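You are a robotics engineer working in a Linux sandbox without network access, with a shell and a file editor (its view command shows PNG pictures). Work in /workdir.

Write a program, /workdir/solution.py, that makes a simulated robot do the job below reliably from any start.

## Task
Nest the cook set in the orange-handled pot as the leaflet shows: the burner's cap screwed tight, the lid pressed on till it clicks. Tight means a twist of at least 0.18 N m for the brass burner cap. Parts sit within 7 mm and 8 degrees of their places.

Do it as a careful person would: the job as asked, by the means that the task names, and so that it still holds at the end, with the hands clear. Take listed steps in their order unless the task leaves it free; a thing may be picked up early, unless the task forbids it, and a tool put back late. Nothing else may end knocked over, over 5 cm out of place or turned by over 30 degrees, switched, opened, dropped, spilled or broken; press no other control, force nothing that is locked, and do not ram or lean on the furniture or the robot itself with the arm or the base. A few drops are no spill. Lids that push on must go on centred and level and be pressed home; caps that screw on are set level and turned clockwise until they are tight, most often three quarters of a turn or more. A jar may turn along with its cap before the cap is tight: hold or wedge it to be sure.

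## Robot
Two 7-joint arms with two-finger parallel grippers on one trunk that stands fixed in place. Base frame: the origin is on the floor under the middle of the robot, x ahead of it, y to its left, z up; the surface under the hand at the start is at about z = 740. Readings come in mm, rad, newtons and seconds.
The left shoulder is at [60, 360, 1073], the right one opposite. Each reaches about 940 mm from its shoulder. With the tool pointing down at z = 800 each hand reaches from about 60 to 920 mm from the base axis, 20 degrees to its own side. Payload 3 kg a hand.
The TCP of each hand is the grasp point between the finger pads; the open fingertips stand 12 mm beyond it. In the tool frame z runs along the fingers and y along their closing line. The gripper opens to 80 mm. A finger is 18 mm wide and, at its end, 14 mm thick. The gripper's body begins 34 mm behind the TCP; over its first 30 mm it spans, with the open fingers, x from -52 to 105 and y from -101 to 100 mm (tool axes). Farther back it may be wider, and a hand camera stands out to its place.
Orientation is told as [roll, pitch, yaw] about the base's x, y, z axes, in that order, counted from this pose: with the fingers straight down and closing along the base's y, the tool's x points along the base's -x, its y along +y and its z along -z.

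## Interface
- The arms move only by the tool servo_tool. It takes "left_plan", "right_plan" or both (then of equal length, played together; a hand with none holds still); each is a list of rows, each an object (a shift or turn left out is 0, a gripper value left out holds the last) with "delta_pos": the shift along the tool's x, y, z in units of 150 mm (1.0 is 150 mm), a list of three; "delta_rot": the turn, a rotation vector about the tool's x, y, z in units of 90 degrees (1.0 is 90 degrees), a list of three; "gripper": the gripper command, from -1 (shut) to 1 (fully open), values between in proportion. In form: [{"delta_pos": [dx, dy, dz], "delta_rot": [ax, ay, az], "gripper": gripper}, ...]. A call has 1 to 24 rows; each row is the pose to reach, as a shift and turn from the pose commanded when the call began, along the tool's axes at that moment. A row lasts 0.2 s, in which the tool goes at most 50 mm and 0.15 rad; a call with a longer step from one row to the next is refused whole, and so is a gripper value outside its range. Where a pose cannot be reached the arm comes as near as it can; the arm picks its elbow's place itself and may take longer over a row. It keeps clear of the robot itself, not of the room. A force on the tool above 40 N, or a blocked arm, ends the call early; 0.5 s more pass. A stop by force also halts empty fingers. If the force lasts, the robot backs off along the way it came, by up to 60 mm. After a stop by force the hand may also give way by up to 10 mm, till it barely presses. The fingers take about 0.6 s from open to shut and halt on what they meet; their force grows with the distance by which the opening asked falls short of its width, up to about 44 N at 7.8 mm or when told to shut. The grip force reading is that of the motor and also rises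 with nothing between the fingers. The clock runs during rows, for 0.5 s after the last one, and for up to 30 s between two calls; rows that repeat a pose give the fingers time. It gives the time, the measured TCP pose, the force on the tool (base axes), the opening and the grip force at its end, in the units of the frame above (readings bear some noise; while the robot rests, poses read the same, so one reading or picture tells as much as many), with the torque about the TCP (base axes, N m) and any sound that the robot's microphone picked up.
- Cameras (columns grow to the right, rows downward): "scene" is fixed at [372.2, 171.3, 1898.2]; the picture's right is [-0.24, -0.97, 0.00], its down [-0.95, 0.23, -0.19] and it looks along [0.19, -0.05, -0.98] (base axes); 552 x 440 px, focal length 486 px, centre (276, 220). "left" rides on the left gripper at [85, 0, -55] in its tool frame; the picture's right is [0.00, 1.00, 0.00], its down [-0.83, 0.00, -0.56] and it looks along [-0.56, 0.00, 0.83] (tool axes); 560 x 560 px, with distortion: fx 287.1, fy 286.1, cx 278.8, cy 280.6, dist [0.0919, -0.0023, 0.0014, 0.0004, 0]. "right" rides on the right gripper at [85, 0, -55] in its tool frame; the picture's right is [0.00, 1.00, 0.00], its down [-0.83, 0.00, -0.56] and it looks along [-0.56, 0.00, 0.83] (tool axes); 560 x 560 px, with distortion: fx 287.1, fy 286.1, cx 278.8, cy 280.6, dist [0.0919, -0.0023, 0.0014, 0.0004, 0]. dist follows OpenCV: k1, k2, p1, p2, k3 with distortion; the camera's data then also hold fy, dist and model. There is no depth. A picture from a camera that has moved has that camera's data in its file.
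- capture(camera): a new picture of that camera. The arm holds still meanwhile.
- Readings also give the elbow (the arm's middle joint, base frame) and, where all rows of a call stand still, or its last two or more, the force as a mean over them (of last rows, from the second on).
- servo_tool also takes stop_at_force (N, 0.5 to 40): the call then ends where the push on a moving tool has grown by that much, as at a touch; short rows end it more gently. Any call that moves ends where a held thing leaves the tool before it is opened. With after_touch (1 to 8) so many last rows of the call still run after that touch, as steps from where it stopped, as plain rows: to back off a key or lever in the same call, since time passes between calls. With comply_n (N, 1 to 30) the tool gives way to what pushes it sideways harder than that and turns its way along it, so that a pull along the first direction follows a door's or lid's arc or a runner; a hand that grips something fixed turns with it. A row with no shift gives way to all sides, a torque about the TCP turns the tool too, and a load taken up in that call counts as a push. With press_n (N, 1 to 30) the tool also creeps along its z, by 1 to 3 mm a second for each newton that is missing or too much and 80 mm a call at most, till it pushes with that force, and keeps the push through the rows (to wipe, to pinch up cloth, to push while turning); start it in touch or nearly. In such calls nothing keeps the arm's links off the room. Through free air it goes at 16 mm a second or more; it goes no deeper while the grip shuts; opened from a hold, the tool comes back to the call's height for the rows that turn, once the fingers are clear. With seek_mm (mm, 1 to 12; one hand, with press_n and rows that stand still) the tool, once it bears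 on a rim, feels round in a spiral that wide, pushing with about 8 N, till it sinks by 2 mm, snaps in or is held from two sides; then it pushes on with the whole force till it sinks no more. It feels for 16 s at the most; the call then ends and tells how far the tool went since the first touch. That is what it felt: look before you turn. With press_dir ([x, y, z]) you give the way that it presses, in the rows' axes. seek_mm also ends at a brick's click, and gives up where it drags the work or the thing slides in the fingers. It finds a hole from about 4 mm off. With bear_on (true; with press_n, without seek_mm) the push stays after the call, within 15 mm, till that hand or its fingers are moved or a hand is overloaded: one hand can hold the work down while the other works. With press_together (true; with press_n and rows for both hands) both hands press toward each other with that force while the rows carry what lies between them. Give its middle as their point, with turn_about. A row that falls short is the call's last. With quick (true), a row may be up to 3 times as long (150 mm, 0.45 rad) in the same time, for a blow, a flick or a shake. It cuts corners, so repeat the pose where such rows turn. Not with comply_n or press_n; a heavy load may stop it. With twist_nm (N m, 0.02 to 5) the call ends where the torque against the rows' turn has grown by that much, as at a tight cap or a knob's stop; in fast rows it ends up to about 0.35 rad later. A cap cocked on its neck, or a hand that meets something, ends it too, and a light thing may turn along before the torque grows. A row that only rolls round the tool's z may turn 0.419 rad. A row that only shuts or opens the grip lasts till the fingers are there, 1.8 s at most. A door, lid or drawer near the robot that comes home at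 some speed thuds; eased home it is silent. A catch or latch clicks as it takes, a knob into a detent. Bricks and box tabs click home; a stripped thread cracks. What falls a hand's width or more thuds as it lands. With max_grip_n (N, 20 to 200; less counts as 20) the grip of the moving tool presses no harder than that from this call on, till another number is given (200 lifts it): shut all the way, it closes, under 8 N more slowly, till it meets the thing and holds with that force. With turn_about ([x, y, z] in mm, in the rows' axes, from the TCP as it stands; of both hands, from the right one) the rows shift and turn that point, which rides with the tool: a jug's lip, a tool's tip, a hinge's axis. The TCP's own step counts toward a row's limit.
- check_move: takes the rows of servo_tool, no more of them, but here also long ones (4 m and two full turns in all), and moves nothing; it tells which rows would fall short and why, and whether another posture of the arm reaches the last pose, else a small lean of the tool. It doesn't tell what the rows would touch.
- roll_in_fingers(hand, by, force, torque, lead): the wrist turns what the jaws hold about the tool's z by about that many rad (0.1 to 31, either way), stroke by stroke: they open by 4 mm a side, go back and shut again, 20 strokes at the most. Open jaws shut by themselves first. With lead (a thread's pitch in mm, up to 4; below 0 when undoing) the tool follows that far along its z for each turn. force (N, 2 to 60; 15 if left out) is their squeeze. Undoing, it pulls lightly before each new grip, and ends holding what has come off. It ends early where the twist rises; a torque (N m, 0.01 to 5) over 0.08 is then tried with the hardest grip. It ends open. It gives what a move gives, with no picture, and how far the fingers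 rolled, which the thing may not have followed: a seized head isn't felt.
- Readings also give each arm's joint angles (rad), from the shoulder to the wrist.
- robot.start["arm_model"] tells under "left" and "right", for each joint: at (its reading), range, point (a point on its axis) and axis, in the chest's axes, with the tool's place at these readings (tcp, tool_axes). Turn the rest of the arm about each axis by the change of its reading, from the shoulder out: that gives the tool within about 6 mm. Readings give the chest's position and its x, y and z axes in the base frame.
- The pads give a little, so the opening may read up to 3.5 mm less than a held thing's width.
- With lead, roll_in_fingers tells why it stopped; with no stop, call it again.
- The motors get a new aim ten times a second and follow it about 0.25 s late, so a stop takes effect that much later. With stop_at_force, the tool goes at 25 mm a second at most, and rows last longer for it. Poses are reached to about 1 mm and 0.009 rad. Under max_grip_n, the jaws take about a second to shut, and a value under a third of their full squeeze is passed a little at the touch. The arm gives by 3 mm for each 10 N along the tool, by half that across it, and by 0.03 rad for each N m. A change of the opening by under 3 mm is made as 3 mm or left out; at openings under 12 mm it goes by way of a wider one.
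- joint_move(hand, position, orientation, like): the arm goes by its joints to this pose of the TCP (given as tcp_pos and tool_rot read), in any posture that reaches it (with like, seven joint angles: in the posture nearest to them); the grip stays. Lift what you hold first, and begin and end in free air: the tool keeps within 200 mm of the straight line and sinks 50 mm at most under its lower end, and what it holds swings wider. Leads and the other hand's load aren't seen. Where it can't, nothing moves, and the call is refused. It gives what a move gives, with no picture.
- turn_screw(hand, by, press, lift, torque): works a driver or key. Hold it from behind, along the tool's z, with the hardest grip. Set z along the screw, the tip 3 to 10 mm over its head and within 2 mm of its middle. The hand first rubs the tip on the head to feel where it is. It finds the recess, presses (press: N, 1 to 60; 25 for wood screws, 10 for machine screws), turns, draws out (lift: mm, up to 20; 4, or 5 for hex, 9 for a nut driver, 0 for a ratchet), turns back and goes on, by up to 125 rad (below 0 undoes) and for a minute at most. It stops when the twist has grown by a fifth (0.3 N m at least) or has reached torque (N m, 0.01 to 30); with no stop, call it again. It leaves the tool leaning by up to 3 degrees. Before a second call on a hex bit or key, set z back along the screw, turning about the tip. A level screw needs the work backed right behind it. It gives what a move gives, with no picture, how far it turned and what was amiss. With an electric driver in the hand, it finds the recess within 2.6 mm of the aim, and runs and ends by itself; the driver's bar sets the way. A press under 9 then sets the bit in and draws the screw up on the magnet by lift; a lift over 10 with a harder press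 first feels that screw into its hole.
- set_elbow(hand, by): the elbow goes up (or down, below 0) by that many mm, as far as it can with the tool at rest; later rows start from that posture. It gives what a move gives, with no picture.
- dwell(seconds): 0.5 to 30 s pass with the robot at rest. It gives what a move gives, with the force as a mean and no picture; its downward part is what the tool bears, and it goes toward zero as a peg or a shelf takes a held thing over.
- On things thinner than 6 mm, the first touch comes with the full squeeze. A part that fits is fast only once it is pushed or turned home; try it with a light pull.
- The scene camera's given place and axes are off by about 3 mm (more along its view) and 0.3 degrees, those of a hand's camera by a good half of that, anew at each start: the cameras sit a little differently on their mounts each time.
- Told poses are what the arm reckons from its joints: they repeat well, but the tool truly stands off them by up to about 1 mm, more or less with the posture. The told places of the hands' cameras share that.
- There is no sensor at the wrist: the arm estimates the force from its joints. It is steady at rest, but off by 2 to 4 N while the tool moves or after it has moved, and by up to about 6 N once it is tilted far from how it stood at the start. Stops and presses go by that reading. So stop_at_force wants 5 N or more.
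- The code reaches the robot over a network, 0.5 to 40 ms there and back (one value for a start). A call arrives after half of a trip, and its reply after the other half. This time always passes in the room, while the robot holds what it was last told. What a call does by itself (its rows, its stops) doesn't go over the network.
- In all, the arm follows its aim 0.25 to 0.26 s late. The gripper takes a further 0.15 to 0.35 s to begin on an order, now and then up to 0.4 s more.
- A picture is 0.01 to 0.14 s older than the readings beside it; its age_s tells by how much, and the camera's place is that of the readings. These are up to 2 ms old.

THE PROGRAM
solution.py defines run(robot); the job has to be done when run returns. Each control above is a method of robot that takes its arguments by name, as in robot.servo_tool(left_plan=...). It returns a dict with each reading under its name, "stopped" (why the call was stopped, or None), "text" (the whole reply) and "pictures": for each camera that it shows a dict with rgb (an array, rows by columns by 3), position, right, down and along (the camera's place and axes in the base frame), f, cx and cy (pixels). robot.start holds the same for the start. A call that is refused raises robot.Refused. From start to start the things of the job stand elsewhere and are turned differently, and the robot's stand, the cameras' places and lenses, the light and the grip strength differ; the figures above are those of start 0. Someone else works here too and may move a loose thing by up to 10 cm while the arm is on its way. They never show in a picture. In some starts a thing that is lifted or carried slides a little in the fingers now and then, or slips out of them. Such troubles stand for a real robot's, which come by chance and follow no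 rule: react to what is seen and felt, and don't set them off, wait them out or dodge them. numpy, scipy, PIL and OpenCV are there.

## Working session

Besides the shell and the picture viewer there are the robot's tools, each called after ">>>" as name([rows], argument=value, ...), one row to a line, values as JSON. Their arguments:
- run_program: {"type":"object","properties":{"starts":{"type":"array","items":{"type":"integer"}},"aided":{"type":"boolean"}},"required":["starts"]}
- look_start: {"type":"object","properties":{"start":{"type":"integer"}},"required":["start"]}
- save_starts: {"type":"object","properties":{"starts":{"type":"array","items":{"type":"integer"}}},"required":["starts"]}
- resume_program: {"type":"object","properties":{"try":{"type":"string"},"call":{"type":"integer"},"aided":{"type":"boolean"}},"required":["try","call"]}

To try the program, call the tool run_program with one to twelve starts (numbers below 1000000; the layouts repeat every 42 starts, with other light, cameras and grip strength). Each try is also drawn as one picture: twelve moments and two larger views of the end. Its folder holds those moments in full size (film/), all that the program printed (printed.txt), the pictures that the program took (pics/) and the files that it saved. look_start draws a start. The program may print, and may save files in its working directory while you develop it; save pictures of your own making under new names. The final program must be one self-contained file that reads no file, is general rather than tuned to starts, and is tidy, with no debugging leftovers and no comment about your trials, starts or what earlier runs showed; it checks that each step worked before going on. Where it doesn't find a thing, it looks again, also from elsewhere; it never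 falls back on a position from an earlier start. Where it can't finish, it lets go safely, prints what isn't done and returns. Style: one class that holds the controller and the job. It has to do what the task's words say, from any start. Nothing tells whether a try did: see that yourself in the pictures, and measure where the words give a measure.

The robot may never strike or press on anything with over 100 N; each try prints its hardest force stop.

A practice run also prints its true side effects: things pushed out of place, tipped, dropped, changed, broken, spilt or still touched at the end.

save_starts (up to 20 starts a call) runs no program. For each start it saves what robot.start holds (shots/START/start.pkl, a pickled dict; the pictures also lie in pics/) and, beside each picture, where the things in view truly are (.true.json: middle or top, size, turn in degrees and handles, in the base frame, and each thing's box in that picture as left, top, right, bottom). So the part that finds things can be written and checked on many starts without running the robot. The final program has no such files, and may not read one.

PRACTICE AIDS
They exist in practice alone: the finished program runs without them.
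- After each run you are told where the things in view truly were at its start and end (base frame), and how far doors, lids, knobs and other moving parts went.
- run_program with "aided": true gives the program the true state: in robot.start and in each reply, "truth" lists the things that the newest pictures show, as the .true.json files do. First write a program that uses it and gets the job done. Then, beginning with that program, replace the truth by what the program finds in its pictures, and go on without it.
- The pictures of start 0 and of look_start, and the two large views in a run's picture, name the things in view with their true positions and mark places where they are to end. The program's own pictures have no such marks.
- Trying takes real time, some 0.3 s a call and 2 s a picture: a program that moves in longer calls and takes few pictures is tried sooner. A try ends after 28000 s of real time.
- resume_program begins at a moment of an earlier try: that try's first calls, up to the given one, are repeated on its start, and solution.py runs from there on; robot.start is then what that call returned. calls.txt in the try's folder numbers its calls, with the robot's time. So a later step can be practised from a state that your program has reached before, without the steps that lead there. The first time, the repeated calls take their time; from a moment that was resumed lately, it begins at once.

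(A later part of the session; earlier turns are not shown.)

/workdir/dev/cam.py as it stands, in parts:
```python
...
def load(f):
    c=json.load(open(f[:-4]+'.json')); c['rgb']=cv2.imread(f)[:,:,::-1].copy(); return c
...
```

```bash
cd /workdir
cat > dev/collect.py <<'E'
import numpy as np, json
from scipy.spatial.transform import Rotation
DOWN = np.diag([-1.0, 1.0, -1.0]); UP=np.array([0,0,1.])
SIDE={'left':1,'right':-1}
def unit(v): return np.asarray(v,float)/np.linalg.norm(v)
def turn(v): return Rotation.from_rotvec(v).as_matrix()
def wrap(a): return (a+np.pi)%(2*np.pi)-np.pi
def lean_of(axis):
    c=np.cross(UP,axis); s=np.linalg.norm(c)
    return c*(np.arctan2(s,axis[2])/s) if s>1e-9 else np.zeros(3)
def attitude(yaw,lean=(0,0,0)): return turn(lean)@turn(UP*yaw)@DOWN
class C:
    def __init__(s,robot): s.robot=robot; s.state=dict(robot.start); s.opening={'left':80.,'right':80.}
    def call(s,name,**k):
        r=getattr(s.robot,name)(**k); s.state.update(r); return r
    def pose(s,h): return np.array(s.state[h+'_tcp_pos'],float),Rotation.from_euler('xyz',s.state[h+'_tool_rot']).as_matrix()@DOWN
    def split(s,h,p,R):
        lean=lean_of(-R[:,2]); M=turn(-lean)@R@DOWN
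        w=p-207*R[:,2]; mid=np.arctan2(w[1]-360*SIDE[h],w[0]-60)-SIDE[h]*np.pi/4
        return mid+wrap(np.arctan2(M[1,0],M[0,0])-mid),lean
    def go(s,h,p,R,step=40.):
        p0,R0=s.pose(h); p=np.array(p,float); y0,l0=s.split(h,p0,R0); y1,l1=s.split(h,p,R)
        n=int(np.ceil(1.35*max(np.linalg.norm(p-p0)/step,(abs(y1-y0)+np.linalg.norm(l1-l0))/0.14)))+1
        u=np.arange(1,n+1)/n; u=0.4*u+0.6*(0.5-0.5*np.cos(np.pi*u))
        path=[(p0+(p-p0)*t,attitude(y0+(y1-y0)*t,l0+(l1-l0)*t)) for t in u]+[(p,R)]
        for i in range(0,len(path),24):
            rows=[dict(delta_pos=(R0.T@(q-p0)/150).tolist(),delta_rot=(Rotation.from_matrix(R0.T@Q).as_rotvec()/(np.pi/2)).tolist(),gripper=s.opening[h]/40-1) for q,Q in path[i:i+24]]
            r=s.call('servo_tool',**{h+'_plan':rows}); p0,R0=path[i:i+24][-1]
            if r['stopped']: print('stop',r['stopped'][:80]); break
NAMES={'orange-handled pot':'pot','bright inner pot':'inner','green camp bowl':'green','orange camp bowl':'orange','brass spirit burner':'burner','black simmer ring':'ring','red windshield':'shield','brass burner cap':'cap','cook set lid':'lid','cook set board':'board','cook set leaflet':'leaf'}
def run(robot):
    c=C(robot); log=[]; T={}
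    def snap(h,tag):
        r=c.call('capture',camera=h); t={NAMES.get(x['name'],x['name']):x for x in r['truth']}; T.update(t)
        p,R=c.pose(h); log.append(dict(hand=h,tag=tag,p=p.tolist(),R=R.tolist(),gap=c.state[h+'_finger_gap'],truth=t,position=np.array(r['pictures'][h]['position']).tolist()))
    park=lambda h: c.go(h,[430,440*SIDE[h],1090],attitude(0))
    park('right')
    for h in ('left','right'):
        for y in (90,300,500):
            c.go(h,[640,y*SIDE[h],1090],attitude(0,(0,0.2,0))); snap(h,'survey')
        park(h)
    for h in ('left','right'):
        P=np.array(T['pot']['centre']); head=np.arctan2(P[1]-360*SIDE[h],P[0]-60)
        for a,z in ((-1.6,930),(0,1010),(0,915),(1.6,930)):
            c.go(h,[P[0],P[1],z],attitude(head+a*SIDE[h]-0.3*SIDE[h])); snap(h,'calib')
        for n in ('inner','green','orange','shield','burner','cap','ring','lid'):
            if n not in T: continue
            P=np.array(T[n]['centre']); top=T[n]['foot_top_z'][1]
            if (P[1]>0)!=(h=='left'): continue
            d=P[:2]-[60,360*SIDE[h]]; head=np.arctan2(d[1],d[0]); far=max(0,np.linalg.norm(d)-770)
            q=P[:2]-unit(d)*far
            c.go(h,[*q,top+125],attitude(head)); snap(h,n)
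            if n in('burner','cap','ring'): c.go(h,[*q,865],attitude(head+0.8)); snap(h,n)
            c.go(h,[*q,930],attitude(head))
        park(h)
    json.dump(log,open('log.json','w'))
E
cp dev/collect.py solution.py
```

```text
(no output)
```

>>> run_program(starts=[0,3,8,10,17,24,30,41], aided=true)

```text
start 0: the program ran to its end; ended at 107 s after 65 calls; force stops 0; side effects: none; picture: runs/017_start0/film.png
truly, at the start (base frame, mm): orange-handled pot middle [584.0, 68.0, 795.0], turned 16.0 degrees; bright inner pot middle [571.0, 255.0, 790.0], turned -96.0 degrees; green camp bowl middle [603.0, -140.0, 786.0], turned -173.0 degrees; orange camp bowl middle [864.0, 387.0, 779.0], turned 21.0 degrees; brass spirit burner middle [830.0, -13.0, 774.0], turned -143.0 degrees; black simmer ring middle [799.0, 186.0, 761.0], turned -89.0 degrees; red windshield middle [566.0, 422.0, 779.0], turned 63.0 degrees; brass burner cap middle [818.0, -132.0, 761.0], turned -154.0 degrees; cook set lid middle [777.0, -350.0, 769.0], turned 80.0 degrees; cook set board middle [705.0, 70.0, 747.0], turned -89.0 degrees
truly, at the end (base frame, mm): orange-handled pot middle [584.0, 68.0, 795.0], turned 16.0 degrees; bright inner pot middle [571.0, 255.0, 790.0], turned -96.0 degrees; green camp bowl middle [603.0, -140.0, 786.0], turned -173.0 degrees; orange camp bowl middle [864.0, 387.0, 779.0], turned 21.0 degrees; brass spirit burner middle [830.0, -13.0, 774.0], turned -143.0 degrees; black simmer ring middle [799.0, 186.0, 761.0], turned -89.0 degrees; red windshield middle [566.0, 422.0, 779.0], turned 63.0 degrees; brass burner cap middle [818.0, -132.0, 761.0], turned -154.0 degrees; cook set lid middle [777.0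, -350.0, 769.0], turned 80.0 degrees; green hiking shorts middle [579.0, -643.0, 773.0], its own corners (two of the hem, then the upper outer ends) [[531.0, -633.0, 741.0], [537.0, -750.0, 741.0], [646.0, -764.0, 745.0], [672.0, -615.0, 743.0]], the middle of its top edge [600.0, -719.0, 741.0], 19% lying open

start 3: the program ran to its end; ended at 107 s after 65 calls; force stops 0; side effects: none; picture: runs/017_start3/film.png
truly, at the start (base frame, mm): orange-handled pot middle [735.0, 26.0, 795.0], turned -90.0 degrees; bright inner pot middle [639.0, 207.0, 790.0], turned -78.0 degrees; green camp bowl middle [700.0, -150.0, 786.0], turned -124.0 degrees; orange camp bowl middle [831.0, 440.0, 782.0], turned 26.0 degrees; brass spirit burner middle [840.0, 223.0, 774.0], turned 10.0 degrees; black simmer ring middle [883.0, 104.0, 761.0], turned -116.0 degrees; red windshield middle [625.0, 455.0, 774.0], turned 117.0 degrees; brass burner cap middle [872.0, -92.0, 761.0], turned 104.0 degrees; cook set lid middle [819.0, -378.0, 769.0], turned 95.0 degrees; cook set board middle [768.0, 26.0, 747.0], turned -90.0 degrees
truly, at the end (base frame, mm): orange-handled pot middle [735.0, 26.0, 795.0], turned -90.0 degrees; bright inner pot middle [639.0, 207.0, 790.0], turned -78.0 degrees; green camp bowl middle [700.0, -150.0, 786.0], turned -124.0 degrees; orange camp bowl middle [831.0, 440.0, 782.0], turned 26.0 degrees; brass spirit burner middle [840.0, 223.0, 774.0], turned 10.0 degrees; black simmer ring middle [883.0, 104.0, 761.0], turned -116.0 degrees; red windshield middle [625.0, 455.0, 774.0], turned 117.0 degrees; brass burner cap middle [872.0, -92.0, 761.0], turned 104.0 degrees; cook set lid middle [819.0, -378.0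, 769.0], turned 95.0 degrees; green hiking shorts middle [629.0, -642.0, 773.0], its own corners (two of the hem, then the upper outer ends) [[582.0, -632.0, 741.0], [587.0, -749.0, 741.0], [696.0, -764.0, 745.0], [722.0, -615.0, 743.0]], the middle of its top edge [651.0, -719.0, 741.0], 19% lying open

start 8: the program ran to its end; ended at 106 s after 65 calls; force stops 0; side effects: none; picture: runs/017_start8/film.png
truly, at the start (base frame, mm): orange-handled pot middle [528.0, -9.0, 795.0], turned 2.0 degrees; bright inner pot middle [612.0, 172.0, 790.0], turned -90.0 degrees; green camp bowl middle [505.0, -212.0, 783.0], turned -125.0 degrees; orange camp bowl middle [815.0, 340.0, 782.0], turned -172.0 degrees; brass spirit burner middle [745.0, -34.0, 774.0], turned -25.0 degrees; black simmer ring middle [781.0, 169.0, 761.0], turned -112.0 degrees; red windshield middle [534.0, 403.0, 775.0], turned -65.0 degrees; brass burner cap middle [657.0, -89.0, 761.0], turned -166.0 degrees; cook set lid middle [660.0, -404.0, 769.0], turned -4.0 degrees; cook set board middle [668.0, -18.0, 747.0], turned -90.0 degrees
truly, at the end (base frame, mm): orange-handled pot middle [528.0, -9.0, 795.0], turned 2.0 degrees; bright inner pot middle [612.0, 172.0, 790.0], turned -90.0 degrees; green camp bowl middle [505.0, -212.0, 783.0], turned -125.0 degrees; orange camp bowl middle [815.0, 340.0, 782.0], turned -172.0 degrees; brass spirit burner middle [745.0, -34.0, 774.0], turned -25.0 degrees; black simmer ring middle [781.0, 169.0, 761.0], turned -112.0 degrees; brass burner cap middle [657.0, -89.0, 761.0], turned -166.0 degrees; cook set lid middle [660.0, -404.0, 769.0], turned -4.0 degrees; green hiking shorts middle [529.0, -692.0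, 773.0], its own corners (two of the hem, then the upper outer ends) [[482.0, -682.0, 741.0], [487.0, -799.0, 741.0], [596.0, -814.0, 745.0], [622.0, -665.0, 743.0]], the middle of its top edge [551.0, -769.0, 741.0], 19% lying open

start 10: the program ran to its end; ended at 107 s after 65 calls; force stops 0; side effects: none; picture: runs/017_start10/film.png
truly, at the start (base frame, mm): orange-handled pot middle [579.0, 10.0, 791.0], turned 160.0 degrees; bright inner pot middle [658.0, 204.0, 790.0], turned 102.0 degrees; green camp bowl middle [712.0, -183.0, 786.0], turned -175.0 degrees; orange camp bowl middle [916.0, 345.0, 782.0], turned -173.0 degrees; brass spirit burner middle [747.0, -1.0, 774.0], turned 47.0 degrees; black simmer ring middle [844.0, 151.0, 761.0], turned -150.0 degrees; red windshield middle [618.0, 427.0, 774.0], turned 25.0 degrees; brass burner cap middle [846.0, 3.0, 761.0], turned 5.0 degrees; cook set lid middle [701.0, -382.0, 769.0], turned 10.0 degrees
truly, at the end (base frame, mm): orange-handled pot middle [579.0, 10.0, 791.0], turned 160.0 degrees; bright inner pot middle [658.0, 204.0, 790.0], turned 102.0 degrees; green camp bowl middle [712.0, -183.0, 786.0], turned -175.0 degrees; orange camp bowl middle [916.0, 345.0, 782.0], turned -173.0 degrees; brass spirit burner middle [747.0, -1.0, 774.0], turned 47.0 degrees; black simmer ring middle [844.0, 151.0, 761.0], turned -150.0 degrees; red windshield middle [618.0, 427.0, 774.0], turned 25.0 degrees; brass burner cap middle [846.0, 3.0, 761.0], turned 5.0 degrees; cook set lid middle [701.0, -382.0, 769.0], turned 10.0 degrees

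start 17: the program ran to its end; ended at 109 s after 65 calls; force stops 0; side effects: none; picture: runs/017_start17/film.png
truly, at the start (base frame, mm): orange-handled pot middle [592.0, 124.0, 795.0], turned 94.0 degrees; bright inner pot middle [673.0, 294.0, 790.0], turned -90.0 degrees; green camp bowl middle [649.0, -91.0, 786.0], turned 82.0 degrees; orange camp bowl middle [868.0, 423.0, 782.0], turned -37.0 degrees; brass spirit burner middle [828.0, -16.0, 774.0], turned -146.0 degrees; black simmer ring middle [850.0, 233.0, 761.0], turned -89.0 degrees; red windshield middle [648.0, 512.0, 779.0], turned 71.0 degrees; brass burner cap middle [750.0, 81.0, 761.0], turned -166.0 degrees; cook set lid middle [737.0, -347.0, 767.0], turned -112.0 degrees; cook set board middle [728.0, 104.0, 747.0], turned -90.0 degrees
truly, at the end (base frame, mm): orange-handled pot middle [592.0, 124.0, 795.0], turned 94.0 degrees; bright inner pot middle [673.0, 294.0, 790.0], turned -90.0 degrees; green camp bowl middle [649.0, -91.0, 786.0], turned 82.0 degrees; orange camp bowl middle [868.0, 423.0, 782.0], turned -37.0 degrees; brass spirit burner middle [828.0, -16.0, 774.0], turned -146.0 degrees; black simmer ring middle [850.0, 233.0, 761.0], turned -89.0 degrees; red windshield middle [648.0, 512.0, 779.0], turned 71.0 degrees; brass burner cap middle [750.0, 81.0, 761.0], turned -166.0 degrees; cook set lid middle [737.0, -347.0, 767.0], turned -112.0 degrees; green hiking shorts middle [579.0, -593.0, 773.0], its own corners (two of the hem, then the upper outer ends) [[531.0, -583.0, 741.0], [537.0, -700.0, 741.0], [646.0, -714.0, 745.0], [672.0, -565.0, 743.0]], the middle of its top edge [600.0, -669.0, 741.0], 19% lying open

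start 24: the program ran to its end; ended at 105 s after 65 calls; force stops 0; side effects: none; picture: runs/017_start24/film.png
truly, at the start (base frame, mm): orange-handled pot middle [556.0, -2.0, 793.0], turned 139.0 degrees; bright inner pot middle [678.0, 252.0, 790.0], turned 12.0 degrees; green camp bowl middle [647.0, -199.0, 786.0], turned 85.0 degrees; orange camp bowl middle [769.0, 432.0, 782.0], turned -63.0 degrees; brass spirit burner middle [824.0, -35.0, 774.0], turned 70.0 degrees; black simmer ring middle [832.0, 76.0, 761.0], turned -142.0 degrees; red windshield middle [625.0, 468.0, 779.0], turned 71.0 degrees; brass burner cap middle [803.0, -122.0, 761.0], turned 60.0 degrees; cook set lid middle [759.0, -410.0, 769.0], turned -157.0 degrees; cook set board middle [721.0, 33.0, 747.0], turned -91.0 degrees
truly, at the end (base frame, mm): orange-handled pot middle [556.0, -2.0, 793.0], turned 139.0 degrees; bright inner pot middle [678.0, 252.0, 790.0], turned 12.0 degrees; green camp bowl middle [647.0, -199.0, 786.0], turned 85.0 degrees; orange camp bowl middle [769.0, 432.0, 782.0], turned -63.0 degrees; brass spirit burner middle [824.0, -35.0, 774.0], turned 70.0 degrees; black simmer ring middle [832.0, 76.0, 761.0], turned -142.0 degrees; red windshield middle [625.0, 468.0, 779.0], turned 71.0 degrees; brass burner cap middle [803.0, -122.0, 761.0], turned 60.0 degrees; cook set lid middle [759.0, -410.0, 769.0], turned -157.0 degrees; green hiking shorts middle [579.0, -643.0, 773.0], its own corners (two of the hem, then the upper outer ends) [[531.0, -633.0, 741.0], [537.0, -750.0, 741.0], [646.0, -764.0, 745.0], [672.0, -615.0, 743.0]], the middle of its top edge [600.0, -719.0, 741.0], 19% lying open

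start 30: the program ran to its end; ended at 107 s after 65 calls; force stops 0; side effects: none; picture: runs/017_start30/film.png
truly, at the start (base frame, mm): orange-handled pot middle [581.0, -35.0, 795.0], turned 101.0 degrees; bright inner pot middle [552.0, 175.0, 787.0], turned 37.0 degrees; green camp bowl middle [667.0, -227.0, 786.0], turned 29.0 degrees; orange camp bowl middle [810.0, 217.0, 782.0], turned -176.0 degrees; brass spirit burner middle [837.0, -98.0, 774.0], turned -52.0 degrees; black simmer ring middle [824.0, 33.0, 761.0], turned -64.0 degrees; red windshield middle [757.0, 364.0, 779.0], turned 111.0 degrees; brass burner cap middle [831.0, -214.0, 761.0], turned -112.0 degrees; cook set lid middle [778.0, -438.0, 769.0], turned -56.0 degrees; cook set board middle [718.0, -10.0, 747.0], turned -90.0 degrees
truly, at the end (base frame, mm): orange-handled pot middle [581.0, -35.0, 795.0], turned 101.0 degrees; bright inner pot middle [552.0, 175.0, 787.0], turned 37.0 degrees; green camp bowl middle [667.0, -227.0, 786.0], turned 29.0 degrees; orange camp bowl middle [810.0, 217.0, 782.0], turned -176.0 degrees; brass spirit burner middle [837.0, -98.0, 774.0], turned -52.0 degrees; black simmer ring middle [824.0, 33.0, 761.0], turned -64.0 degrees; red windshield middle [757.0, 364.0, 779.0], turned 111.0 degrees; brass burner cap middle [831.0, -214.0, 761.0], turned -112.0 degrees; cook set lid middle [778.0, -438.0, 769.0], turned -56.0 degrees; green hiking shorts middle [579.0, -692.0, 773.0], its own corners (two of the hem, then the upper outer ends) [[532.0, -682.0, 741.0], [537.0, -799.0, 741.0], [646.0, -814.0, 745.0], [672.0, -665.0, 743.0]], the middle of its top edge [601.0, -769.0, 741.0], 19% lying open

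start 41: the program ran to its end; ended at 103 s after 65 calls; force stops 0; side effects: none; picture: runs/017_start41/film.png
truly, at the start (base frame, mm): orange-handled pot middle [459.0, -120.0, 790.0], turned -80.0 degrees; bright inner pot middle [539.0, 114.0, 790.0], turned -156.0 degrees; green camp bowl middle [595.0, -307.0, 786.0], turned -87.0 degrees; orange camp bowl middle [698.0, 322.0, 782.0], turned -147.0 degrees; brass spirit burner middle [766.0, -206.0, 774.0], turned -54.0 degrees; black simmer ring middle [699.0, -34.0, 761.0], turned 122.0 degrees; red windshield middle [537.0, 284.0, 779.0], turned -16.0 degrees; brass burner cap middle [770.0, -307.0, 761.0], turned 134.0 degrees; cook set lid middle [606.0, -519.0, 769.0], turned -130.0 degrees; cook set board middle [645.0, -119.0, 747.0], turned -87.0 degrees; cook set leaflet middle [938.0, -89.0, 873.0], turned -91.0 degrees
truly, at the end (base frame, mm): orange-handled pot middle [459.0, -120.0, 790.0], turned -80.0 degrees; bright inner pot middle [539.0, 114.0, 790.0], turned -156.0 degrees; green camp bowl middle [595.0, -307.0, 786.0], turned -87.0 degrees; orange camp bowl middle [698.0, 322.0, 782.0], turned -147.0 degrees; brass spirit burner middle [766.0, -206.0, 774.0], turned -54.0 degrees; black simmer ring middle [699.0, -34.0, 761.0], turned 122.0 degrees; red windshield middle [537.0, 284.0, 779.0], turned -16.0 degrees; brass burner cap middle [770.0, -307.0, 761.0], turned 134.0 degrees; cook set lid middle [606.0, -519.0, 769.0], turned -130.0 degrees
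```

```bash
cd /workdir; ls runs/017_start0 | head
python3 -c "
import cv2,numpy as np,glob
ims=[]
for s,k in ((0,1),(3,0),(8,3),(10,0),(17,4),(24,5),(30,1),(41,3)):
    fs=sorted(glob.glob(f'runs/017_start{s}/pics/*.png'))[3:]
    ims.append(cv2.resize(cv2.rotate(cv2.imread(fs[k]),cv2.ROTATE_180),(420,420),interpolation=cv2.INTER_AREA))
cv2.imwrite('v/a.png',np.vstack([np.hstack(ims[:4]),np.hstack(ims[4:])]))
"
```

```text
calls.txt
film
film.png
log.json
pics
printed.txt
solution.py
```

View /workdir/v/a.png

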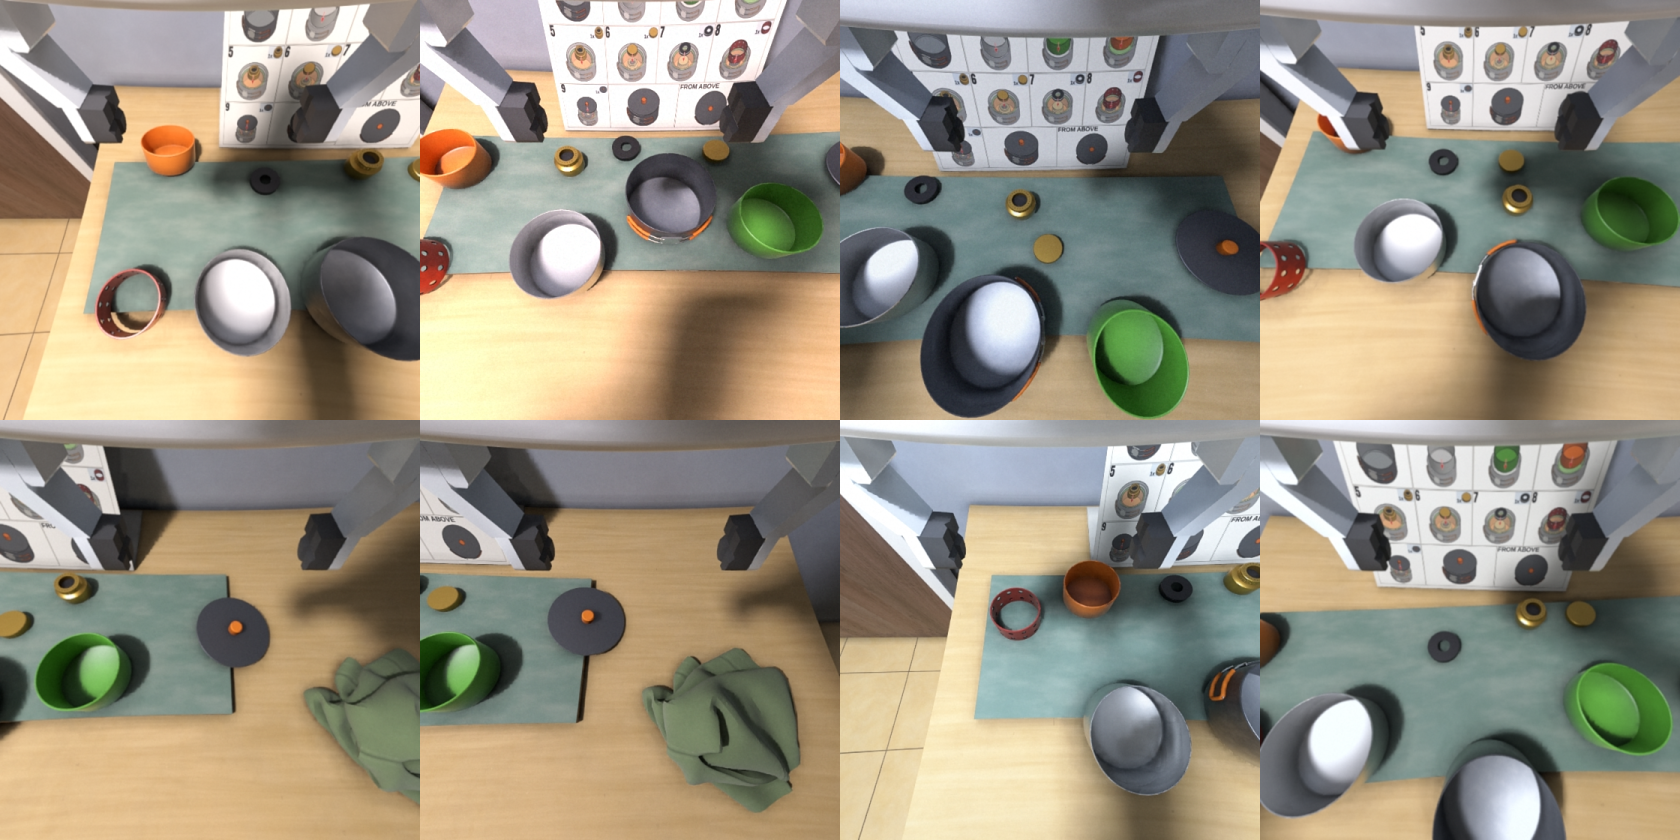

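```bash
mkdir -p /workdir/src; cd /workdir; cat > src/a_head.py <<'E'
"""Nests a camping cook set in its pot, in the order of the leaflet.

Every part is round, so each is modelled as a few circles about an axis and is
located by fitting those circles to the edges in the hand cameras' pictures.
Lengths are in mm, angles in rad, all in the base frame unless said otherwise.
"""
from collections import namedtuple

import cv2
import numpy as np
from scipy.spatial.transform import Rotation

UP = np.array([0.0, 0.0, 1.0])
DOWN = np.diag([-1.0, 1.0, -1.0])       # tool axes with the fingers straight down
SIDE = {"left": 1, "right": -1}
TABLE_Z, BOARD_Z = 740.0, 755.0
BOARD_HALF = np.array([150.0, 440.0])

# Where a part is: the middle of its foot and the direction of its axis.
Pose = namedtuple("Pose", "foot axis")
# Each outline is a circle (radius, height, side, weight); it shows on the side
# of the part that is NEAR to the camera, on the FAR side, or ALL round.
Part = namedtuple("Part", "radius height colour outlines")
NEAR, FAR, ALL = 1, -1, 0


def vessel(radius, height, wall, colour):
    return Part(radius, height, colour, (
        (radius - 0.2, height - 0.5, FAR, 1.0), (radius - wall, height - 0.5, NEAR, 1.0),
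        (radius - 0.2, height - 1.0, NEAR, 0.3), (radius - wall, height - 0.5, FAR, 0.3),
        (radius - 1.5, 1.5, NEAR, 0.3)))


PARTS = {
    "pot": vessel(75.0, 80.0, 2.5, "grey"),
    "inner": vessel(68.0, 69.0, 2.5, "grey"),
    "green": vessel(61.0, 61.0, 3.0, "green"),
    "orange": vessel(54.0, 53.0, 3.0, "orange"),
    "shield": vessel(47.0, 48.0, 2.5, "red"),
    "burner": Part(29.5, 38.0, "brass", ((14.0, 38.0, ALL, 1.0), (23.7, 37.5, ALL, 0.7),
                                         (29.5, 24.0, ALL, 0.7), (29.0, 1.0, NEAR, 0.3))),
    "cap": Part(27.0, 13.0, "brass", ((26.8, 12.3, FAR, 1.0), (26.6, 12.5, NEAR, 0.6),
                                      (26.6, 0.8, NEAR, 0.6))),
    "ring": Part(31.0, 12.0, "grey", ((12.0, 12.0, NEAR, 1.0), (30.8, 11.5, FAR, 1.0),
                                      (12.0, 12.0, FAR, 0.5), (30.6, 11.5, NEAR, 0.4),
                                      (30.6, 0.8, NEAR, 0.6))),
    "lid": Part(76.5, 28.0, "grey", ((76.3, 8.5, FAR, 1.0), (76.3, 7.0, NEAR, 1.0),
                                     (11.5, 27.5, FAR, 1.0), (11.5, 11.0, NEAR, 0.5))),
}


def unit(vector):
    return np.asarray(vector, float) / np.linalg.norm(vector, axis=-1, keepdims=True)


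def turn(rotation_vector):
    return Rotation.from_rotvec(rotation_vector).as_matrix()


def wrap(angle):
    return (angle + np.pi) % (2 * np.pi) - np.pi


def lean_of(axis):
    """The rotation vector that tips the vertical onto this axis."""
    cross = np.cross(UP, axis)
    sine = np.linalg.norm(cross)
    return cross * (np.arctan2(sine, axis[2]) / sine) if sine > 1e-9 else np.zeros(3)


def attitude(yaw, lean=(0.0, 0.0, 0.0)):
    """Tool axes: fingers down, turned by yaw about the vertical, then leaned."""
    return turn(lean) @ turn(UP * yaw) @ DOWN


def spokes(axis, count):
    """Unit vectors spread evenly round an axis (or round each of several axes)."""
    first = unit(np.cross(axis, [0.05, 1.0, 0.0]))[..., None, :]
    second = np.cross(np.asarray(axis)[..., None, :], first)
    angle = np.arange(count)[:, None] * (2 * np.pi / count)
    return np.cos(angle) * first + np.sin(angle) * second


E
cat > src/v_vision.py <<'E'
    # ------------------------------------------------------------------ pictures

    def prepare(self, picture, hand, position, axes, opening):
        """Turns a picture into a view: smoothed colours, edge directions, a mask."""
        rgb = picture["rgb"].astype(np.float32)
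        view = dict(hand=hand, tool=(position, axes), eye=np.array(picture["position"], float),
                    axes=np.array([picture["right"], picture["down"], picture["along"]], float),
                    focal=np.array([picture["f"], picture.get("fy", picture["f"])]),
                    centre=np.array([picture["cx"], picture["cy"]]),
                    dist=np.array(picture.get("dist", np.zeros(5)), float),
                    rgb=cv2.GaussianBlur(rgb, (0, 0), 1.0),
                    tone=cv2.GaussianBlur(np.log(rgb + 30.0), (0, 0), 0.9))
        view["edges"] = self.edge_directions(view["tone"])
        view["soft"] = cv2.GaussianBlur(view["edges"], (0, 0), 1.5)
        free = np.ones(rgb.shape[:2], np.uint8)
        for side in (1, -1):
            corners = np.array([(x, side * (opening / 2 + y), z) for x in (-11.5, 11.5) for y, z in
                                ((-1, 13), (15.5, 13), (15.5, -6), (28.5, -28), (28.5, -36), (-1, -12), (9, -36))])
            cv2.fillConvexPoly(free, cv2.convexHull(
                self.project(view, position + corners @ axes.T).astype(np.int32)), 0)
        body = np.array([(22.0, y, -33.0) for y in np.linspace(-70, 70, 9)])
        free[int(self.project(view, position + body @ axes.T)[:, 1].min()):] = 0
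        view["free"] = cv2.erode(free, np.ones((7, 7), np.uint8), borderValue=0)
        return view

    @staticmethod
    def edge_directions(tone):
        """Per pixel (cos, sin) of twice the edge normal's angle, fading out where it is flat."""
        dx, dy = (cv2.Sobel(tone, cv2.CV_32F, *order, scale=0.125) for order in ((1, 0), (0, 1)))
        xx, yy, xy = (dx * dx).sum(2), (dy * dy).sum(2), (dx * dy).sum(2)
        return np.dstack([xx - yy, 2 * xy]) / (xx + yy + 0.035 ** 2)[..., None]

    def eye(self, view, mount=None):
        """The camera's place and axes, corrected by what is known of its mount."""
        mount = self.mount[view["hand"]] if mount is None else mount
        return view["eye"] + view["tool"][1] @ mount[:3], turn(mount[3:]) @ view["axes"]

    def project(self, view, points, mount=None):
        """Pixel coordinates of points; those out of the lens's field land far outside."""
        eye, axes = self.eye(view, mount)
        seen = (points - eye) @ axes.T
        depth = np.maximum(seen[..., 2], 1.0)
        x, y = np.clip(seen[..., 0] / depth, -2, 2), np.clip(seen[..., 1] / depth, -2, 2)
        k1, k2, p1, p2, k3 = view["dist"]
        r2 = np.minimum(x * x + y * y, 2.5)
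        gain = 1 + r2 * (k1 + r2 * (k2 + r2 * k3))
        bent = np.stack([x * gain + 2 * p1 * x * y + p2 * (r2 + 2 * x * x),
                         y * gain + 2 * p2 * x * y + p1 * (r2 + 2 * y * y)], -1)
        return bent * view["focal"] + view["centre"]

    @staticmethod
    def lookup(image, pixels):
        """The image at the nearest pixels; the border stands in for what lies outside."""
        index = np.clip(np.rint(pixels), 0, np.array(image.shape[1::-1]) - 1).astype(int)
        return image[index[..., 1], index[..., 0]]

    @staticmethod
    def resample(image, pixels):
        return cv2.remap(image, pixels.astype(np.float32), None, cv2.INTER_LINEAR)

    @staticmethod
    def hidden(eye, points, name, pose):
        """Which points this part hides from the eye."""
        part = PARTS[name]
        low, high = (6.0, 10.0) if name == "lid" else (0.0, part.height)
        start, ray = points - pose.foot, eye - points
        height, climb = start @ pose.axis, np.maximum(ray @ pose.axis, 1e-6)
        start, ray = start - height[..., None] * pose.axis, ray - climb[..., None] * pose.axis
        nearest = -(start * ray).sum(-1) / ((ray * ray).sum(-1) + 1e-9)
        enter, leave = np.maximum((low - height) / climb, 0), (high - height) / climb
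        nearest = np.minimum(np.maximum(nearest, enter), leave)
        miss = np.linalg.norm(start + nearest[..., None] * ray, axis=-1)
        return (leave > 0) & (enter < 1) & (miss < part.radius + 1.0)

    def outline(self, view, name, pose, count, outlines=None, blockers=()):
        """A part's outlines as (points, pixels, unit normals, weights), for one or many poses."""
        rings = np.array(outlines or PARTS[name].outlines)
        radius, height, side, weight = (rings[:, k, None] for k in range(4))
        spoke = spokes(pose.axis, count)[..., None, :, :]
        points = (pose.foot[..., None, None, :] + height[..., None] * pose.axis[..., None, None, :]
                  + radius[..., None] * spoke)
        pixels = self.project(view, points)
        along = np.roll(pixels, -1, -2) - np.roll(pixels, 1, -2)
        normals = along[..., ::-1] * [1, -1] / (np.linalg.norm(along, axis=-1, keepdims=True) + 1e-9)
        eye = self.eye(view)[0]
        facing = ((eye - points) * spoke).sum(-1)
        weight = weight * (facing * side >= 0) * self.lookup(view["free"], pixels)
        if name == "burner" and outlines is None:
            weight[..., 2, :] *= facing[..., 2, :] > -0.3 * np.linalg.norm(eye - points[..., 2, :, :], axis=-1)
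        for other, where in blockers:
            weight = weight * ~self.hidden(eye, points, other, where)
        return points, pixels, normals, weight

    def edge_score(self, views, name, pose, field="edges", count=32, blockers=(), outlines=None):
        """From 0 to 1, how well the pictures' edges follow the part's outlines."""
        total, seen = 0.0, 0.0
        for view in views:
            _, pixels, normals, weight = self.outline(view, name, pose, count, outlines, blockers)
            edge = self.lookup(view[field], pixels)
            x, y = normals[..., 0], normals[..., 1]
            total = total + (weight * (edge[..., 0] * (x * x - y * y) + edge[..., 1] * 2 * x * y)).sum((-1, -2))
            seen = seen + weight.sum((-1, -2))
        return total / (seen + 0.1 * count)

    def find_edges(self, view, pixels, normals, reach):
        """Along each normal the offset of the likeliest edge within reach, and its strength."""
        offsets = np.arange(-np.ceil(2 * reach) - 2, np.ceil(2 * reach) + 3) * 0.5
        tone = self.resample(view["tone"], pixels[:, None] + offsets[:, None] * normals[:, None])
        slope = np.linalg.norm(tone[:, 2:] - tone[:, :-2], axis=-1)
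        before, here, after, offsets = slope[:, :-2], slope[:, 1:-1], slope[:, 2:], offsets[2:-2]
        strength = here ** 2 / (here ** 2 + 0.04 ** 2) * ((here >= before) & (here > after))
        best = np.argmax(strength * here ** 0.3 * np.exp(-1.5 * (offsets / reach) ** 2), axis=1)
        pick = np.arange(len(best)), best
        bend = np.minimum(before[pick] - 2 * here[pick] + after[pick], -1e-9)
        return offsets[best] + 0.25 * np.clip((before[pick] - after[pick]) / bend, -1, 1), strength[pick]

    def fit(self, views, name, pose, slack=(20, 20, 20, 0.3), reaches=(5, 4, 3, 2, 1.5, 1.5),
            blockers=(), outlines=None, calibrate=None):
        """Moves a pose till the outlines lie on the pictures' edges.

        slack says how far x, y, z and the lean may be off; calibrate names a hand
        whose camera mount is to be found along with the pose.
        """
        across = spokes(pose.axis, 4)[:2]
        middle = pose.foot + pose.axis * PARTS[name].outlines[0][1]
        spread = np.array([*slack, slack[3]] + ([1.5] * 3 + [0.003] * 3 if calibrate else []), float)
        tiny = np.array([0.1] * 3 + [1e-3] * 2 + [0.1] * 3 + [1e-3] * 3)
        change = np.zeros(len(spread))

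        def posed(values):
            spin = turn(values[3:5] @ across)
            return Pose(middle + values[:3] + spin @ (pose.foot - middle), spin @ pose.axis)

        for reach in reaches:
            now, rows, misses, weights = posed(change), [], [], []
            for view in views:
                points, pixels, normals, weight = self.outline(view, name, now, 96, outlines, blockers)
                use = weight > 0
                if not use.any():
                    continue
                points, pixels, normals = points[use], pixels[use], normals[use]
                miss, strength = self.find_edges(view, pixels, normals, reach)
                arm = points - middle - change[:3]
                moved = [self.project(view, points + step) for step in np.eye(3) * tiny[0]]
                moved += [self.project(view, points + np.cross(way * tiny[3], arm)) for way in across]
                if calibrate:
                    moved += [self.project(view, points, self.mount[calibrate] + step) for step in np.diag(tiny[5:])]
                rows.append(((np.array(moved) - pixels) * normals).sum(-1).T / tiny[:len(change)])
                misses.append(miss)
                weights.append(weight[use] * strength)
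            if not rows:
                break
            rows, misses, weights = np.vstack(rows), np.concatenate(misses), np.concatenate(weights)
            step = np.zeros(len(change))
            for scale in (reach, 0.5 * reach, 0.35 * reach):
                trust = 0.5 * weights / (1 + ((misses - rows @ step) / scale) ** 2) ** 2
                step = np.linalg.solve(rows.T @ (rows * trust[:, None]) + np.diag(spread ** -2),
                                       rows.T @ (trust * misses) - change / spread ** 2)
            change += step
            if calibrate:
                self.mount[calibrate] = self.mount[calibrate] + step[5:]
        return posed(change)

E
cat > dev/off.py <<'E'
import sys, glob, json, os, types
import numpy as np, cv2
sys.path.insert(0,'/workdir/dev')
import cam
def module(files=None):
    src=open('/workdir/src/a_head.py').read()
    if os.path.exists('/workdir/src/b_class.py'): src+=open('/workdir/src/b_class.py').read()
    else: src+='class CookSet:\n'
    for f in sorted(glob.glob('/workdir/src/[c-y]_*.py')): src+=open(f).read()
    m=types.ModuleType('m'); exec(compile(src,'src','exec'),m.__dict__); return m
M=module()
def blank():
    j=M.CookSet.__new__(M.CookSet); j.mount={'left':np.zeros(6),'right':np.zeros(6)}; j.where={}; j.board=None
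    return j
def dataset(d,j):
    log=json.load(open(d+'/log.json')); fs=sorted(glob.glob(d+'/pics/*.png'))[3:]
    assert len(log)==len(fs)
    T={}
    for e,f in zip(log,fs):
        e['file']=f; e['view']=j.prepare(cam.load(f),e['hand'],np.array(e['p']),np.array(e['R']),e['gap']); T.update(e['truth'])
    return log,T
def true_centre(name,t):
    c=np.array(t['centre'],float)
    if name=='pot':
        y=np.radians(t['yaw']); c[:2]+=3.5*np.array([-np.sin(y),np.cos(y)])
    return c
def centre(name,pose): return pose.foot+pose.axis*M.PARTS[name].height/2
def tilt(pose): return np.degrees(np.arccos(min(1,pose.axis[2])))
def draw(j,view,name,pose,S=420,outlines=None):
    pts,px,n,w=j.outline(view,name,pose,72,outlines)
    A=px.reshape(-1,2); m=(A.min(0)+A.max(0))/2; k=S/((A.max(0)-A.min(0)).max()*1.2)
    Mx=np.array([[-k,0,S/2+k*m[0]],[0,-k,S/2+k*m[1]]])
    im=cv2.warpAffine(view['rgb'][:,:,::-1],Mx,(S,S),flags=cv2.INTER_CUBIC).clip(0,255).astype(np.uint8).copy()
    for i in range(len(px)):
        for (x,y),ww in zip(px[i]@Mx[:,:2].T+Mx[:,2],w[i]):
            if ww>0: cv2.circle(im,(int(x*16),int(y*16)),13,[(255,0,255),(255,255,0),(0,0,255),(255,0,0),(0,255,0),(255,255,255)][i%6],-1,cv2.LINE_AA,4)
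    return im
def sheet(ims,cols,f='/workdir/v/a.png'):
    ims=list(ims)
    while len(ims)%cols: ims.append(np.zeros_like(ims[0]))
    cv2.imwrite(f,np.vstack([np.hstack(ims[i:i+cols]) for i in range(0,len(ims),cols)]))
DIRS=sorted(glob.glob('/workdir/runs/017_start*'))
E
cat > dev/t1.py <<'E'
from off import *
np.set_printoptions(precision=2,suppress=True,linewidth=160)
import pickle
prof={}; mounts={}
for d in DIRS:
    j=blank(); log,T=dataset(d,j)
    for h in ('left','right'):
        vs=[e['view'] for e in log if e['tag']=='calib' and e['hand']==h]
        c=true_centre('pot',T['pot']); ax=M.UP if not T['pot']['tilt'] else M.turn([0,-np.radians(T['pot']['tilt']),0])@M.UP
        p=j.fit(vs,'pot',M.Pose(c-ax*40,ax),reaches=(8,6,5,4,3))
        p=j.fit(vs,'pot',p,calibrate=h)
        print(d[-7:],h,'mount',j.mount[h][:3],np.degrees(j.mount[h][3:]),'err',centre('pot',p)-c,'tilt %.1f'%tilt(p),T['pot']['tilt'],'score %.2f'%j.edge_score(vs,'pot',p))
E
cd dev; time python3 t1.py
```

```text
_start0 left mount [ 0.13 -0.26 -0.  ] [-0.02 -0.06 -0.05] err [-0.39 -0.97  0.74] tilt 1.1 0 score 0.76
_start0 right mount [-0.52 -0.29 -0.01] [-0.01  0.04  0.02] err [-0.17 -0.49  0.24] tilt 1.3 0 score 0.74
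start10 left mount [-0.09  0.34 -0.01] [ 0.03 -0.01  0.  ] err [ 0.7   0.65 -0.64] tilt 10.0 9 score 0.72
start10 right mount [ 0.95  2.03 -0.01] [-0.05 -0.1  -0.02] err [ 0.08 -0.13 -1.57] tilt 8.9 9 score 0.81
start17 left mount [ 0.05 -0.26  0.01] [-0.09 -0.06 -0.05] err [ 1.94 -0.57 -1.46] tilt 1.2 0 score 0.77
start17 right mount [0.1  1.59 0.03] [ 0.05 -0.07 -0.01] err [ 0.22 -0.5  -1.73] tilt 1.0 0 score 0.73
start24 left mount [-0.19 -1.07  0.02] [ 0.17  0.02 -0.01] err [-0.14  1.1  -0.58] tilt 10.4 11 score 0.75
start24 right mount [-0.06  2.14 -0.  ] [ 0.04 -0.13 -0.04] err [-0.29  0.14 -2.68] tilt 10.6 11 score 0.84
_start3 left mount [-1.59  0.88  0.05] [-0.04 -0.1  -0.05] err [-0.29 -1.35  3.06] tilt 1.1 0 score 0.74
_start3 right mount [-0.55  1.81 -0.01] [-0.13 -0.03  0.02] err [-0.13 -0.06  1.86] tilt 0.1 0 score 0.77
start30 left mount [ 0.22 -1.09 -0.05] [-0.16  0.03 -0.01] err [ 0.17 -0.33 -2.34] tilt 1.5 0 score 0.76
start30 right mount [ 0.63  0.97 -0.02] [-0.11 -0.07 -0.02] err [ 0.73  0.27 -0.33] tilt 0.4 0 score 0.78
start41 left mount [-0.92  0.05  0.04] [ 0.05 -0.06 -0.04] err [-1.07  0.82 -0.19] tilt 8.1 9 score 0.79
start41 right mount [-0.71  1.54  0.01] [ 0.05 -0.09 -0.03] err [-0.13 -1.1  -0.33] tilt 10.1 9 score 0.80
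_start8 left mount [-0.43 -0.22  0.04] [0.12 0.03 0.01] err [-1.56 -0.16  0.12] tilt 0.7 0 score 0.68
_start8 right mount [ 0.2  -2.71 -0.  ] [-0.05  0.08 -0.01] err [-0.04 -1.73 -3.67] tilt 0.4 0 score 0.79
real	0m12.558s
user	0m11.210s
sys	0m1.184s
```

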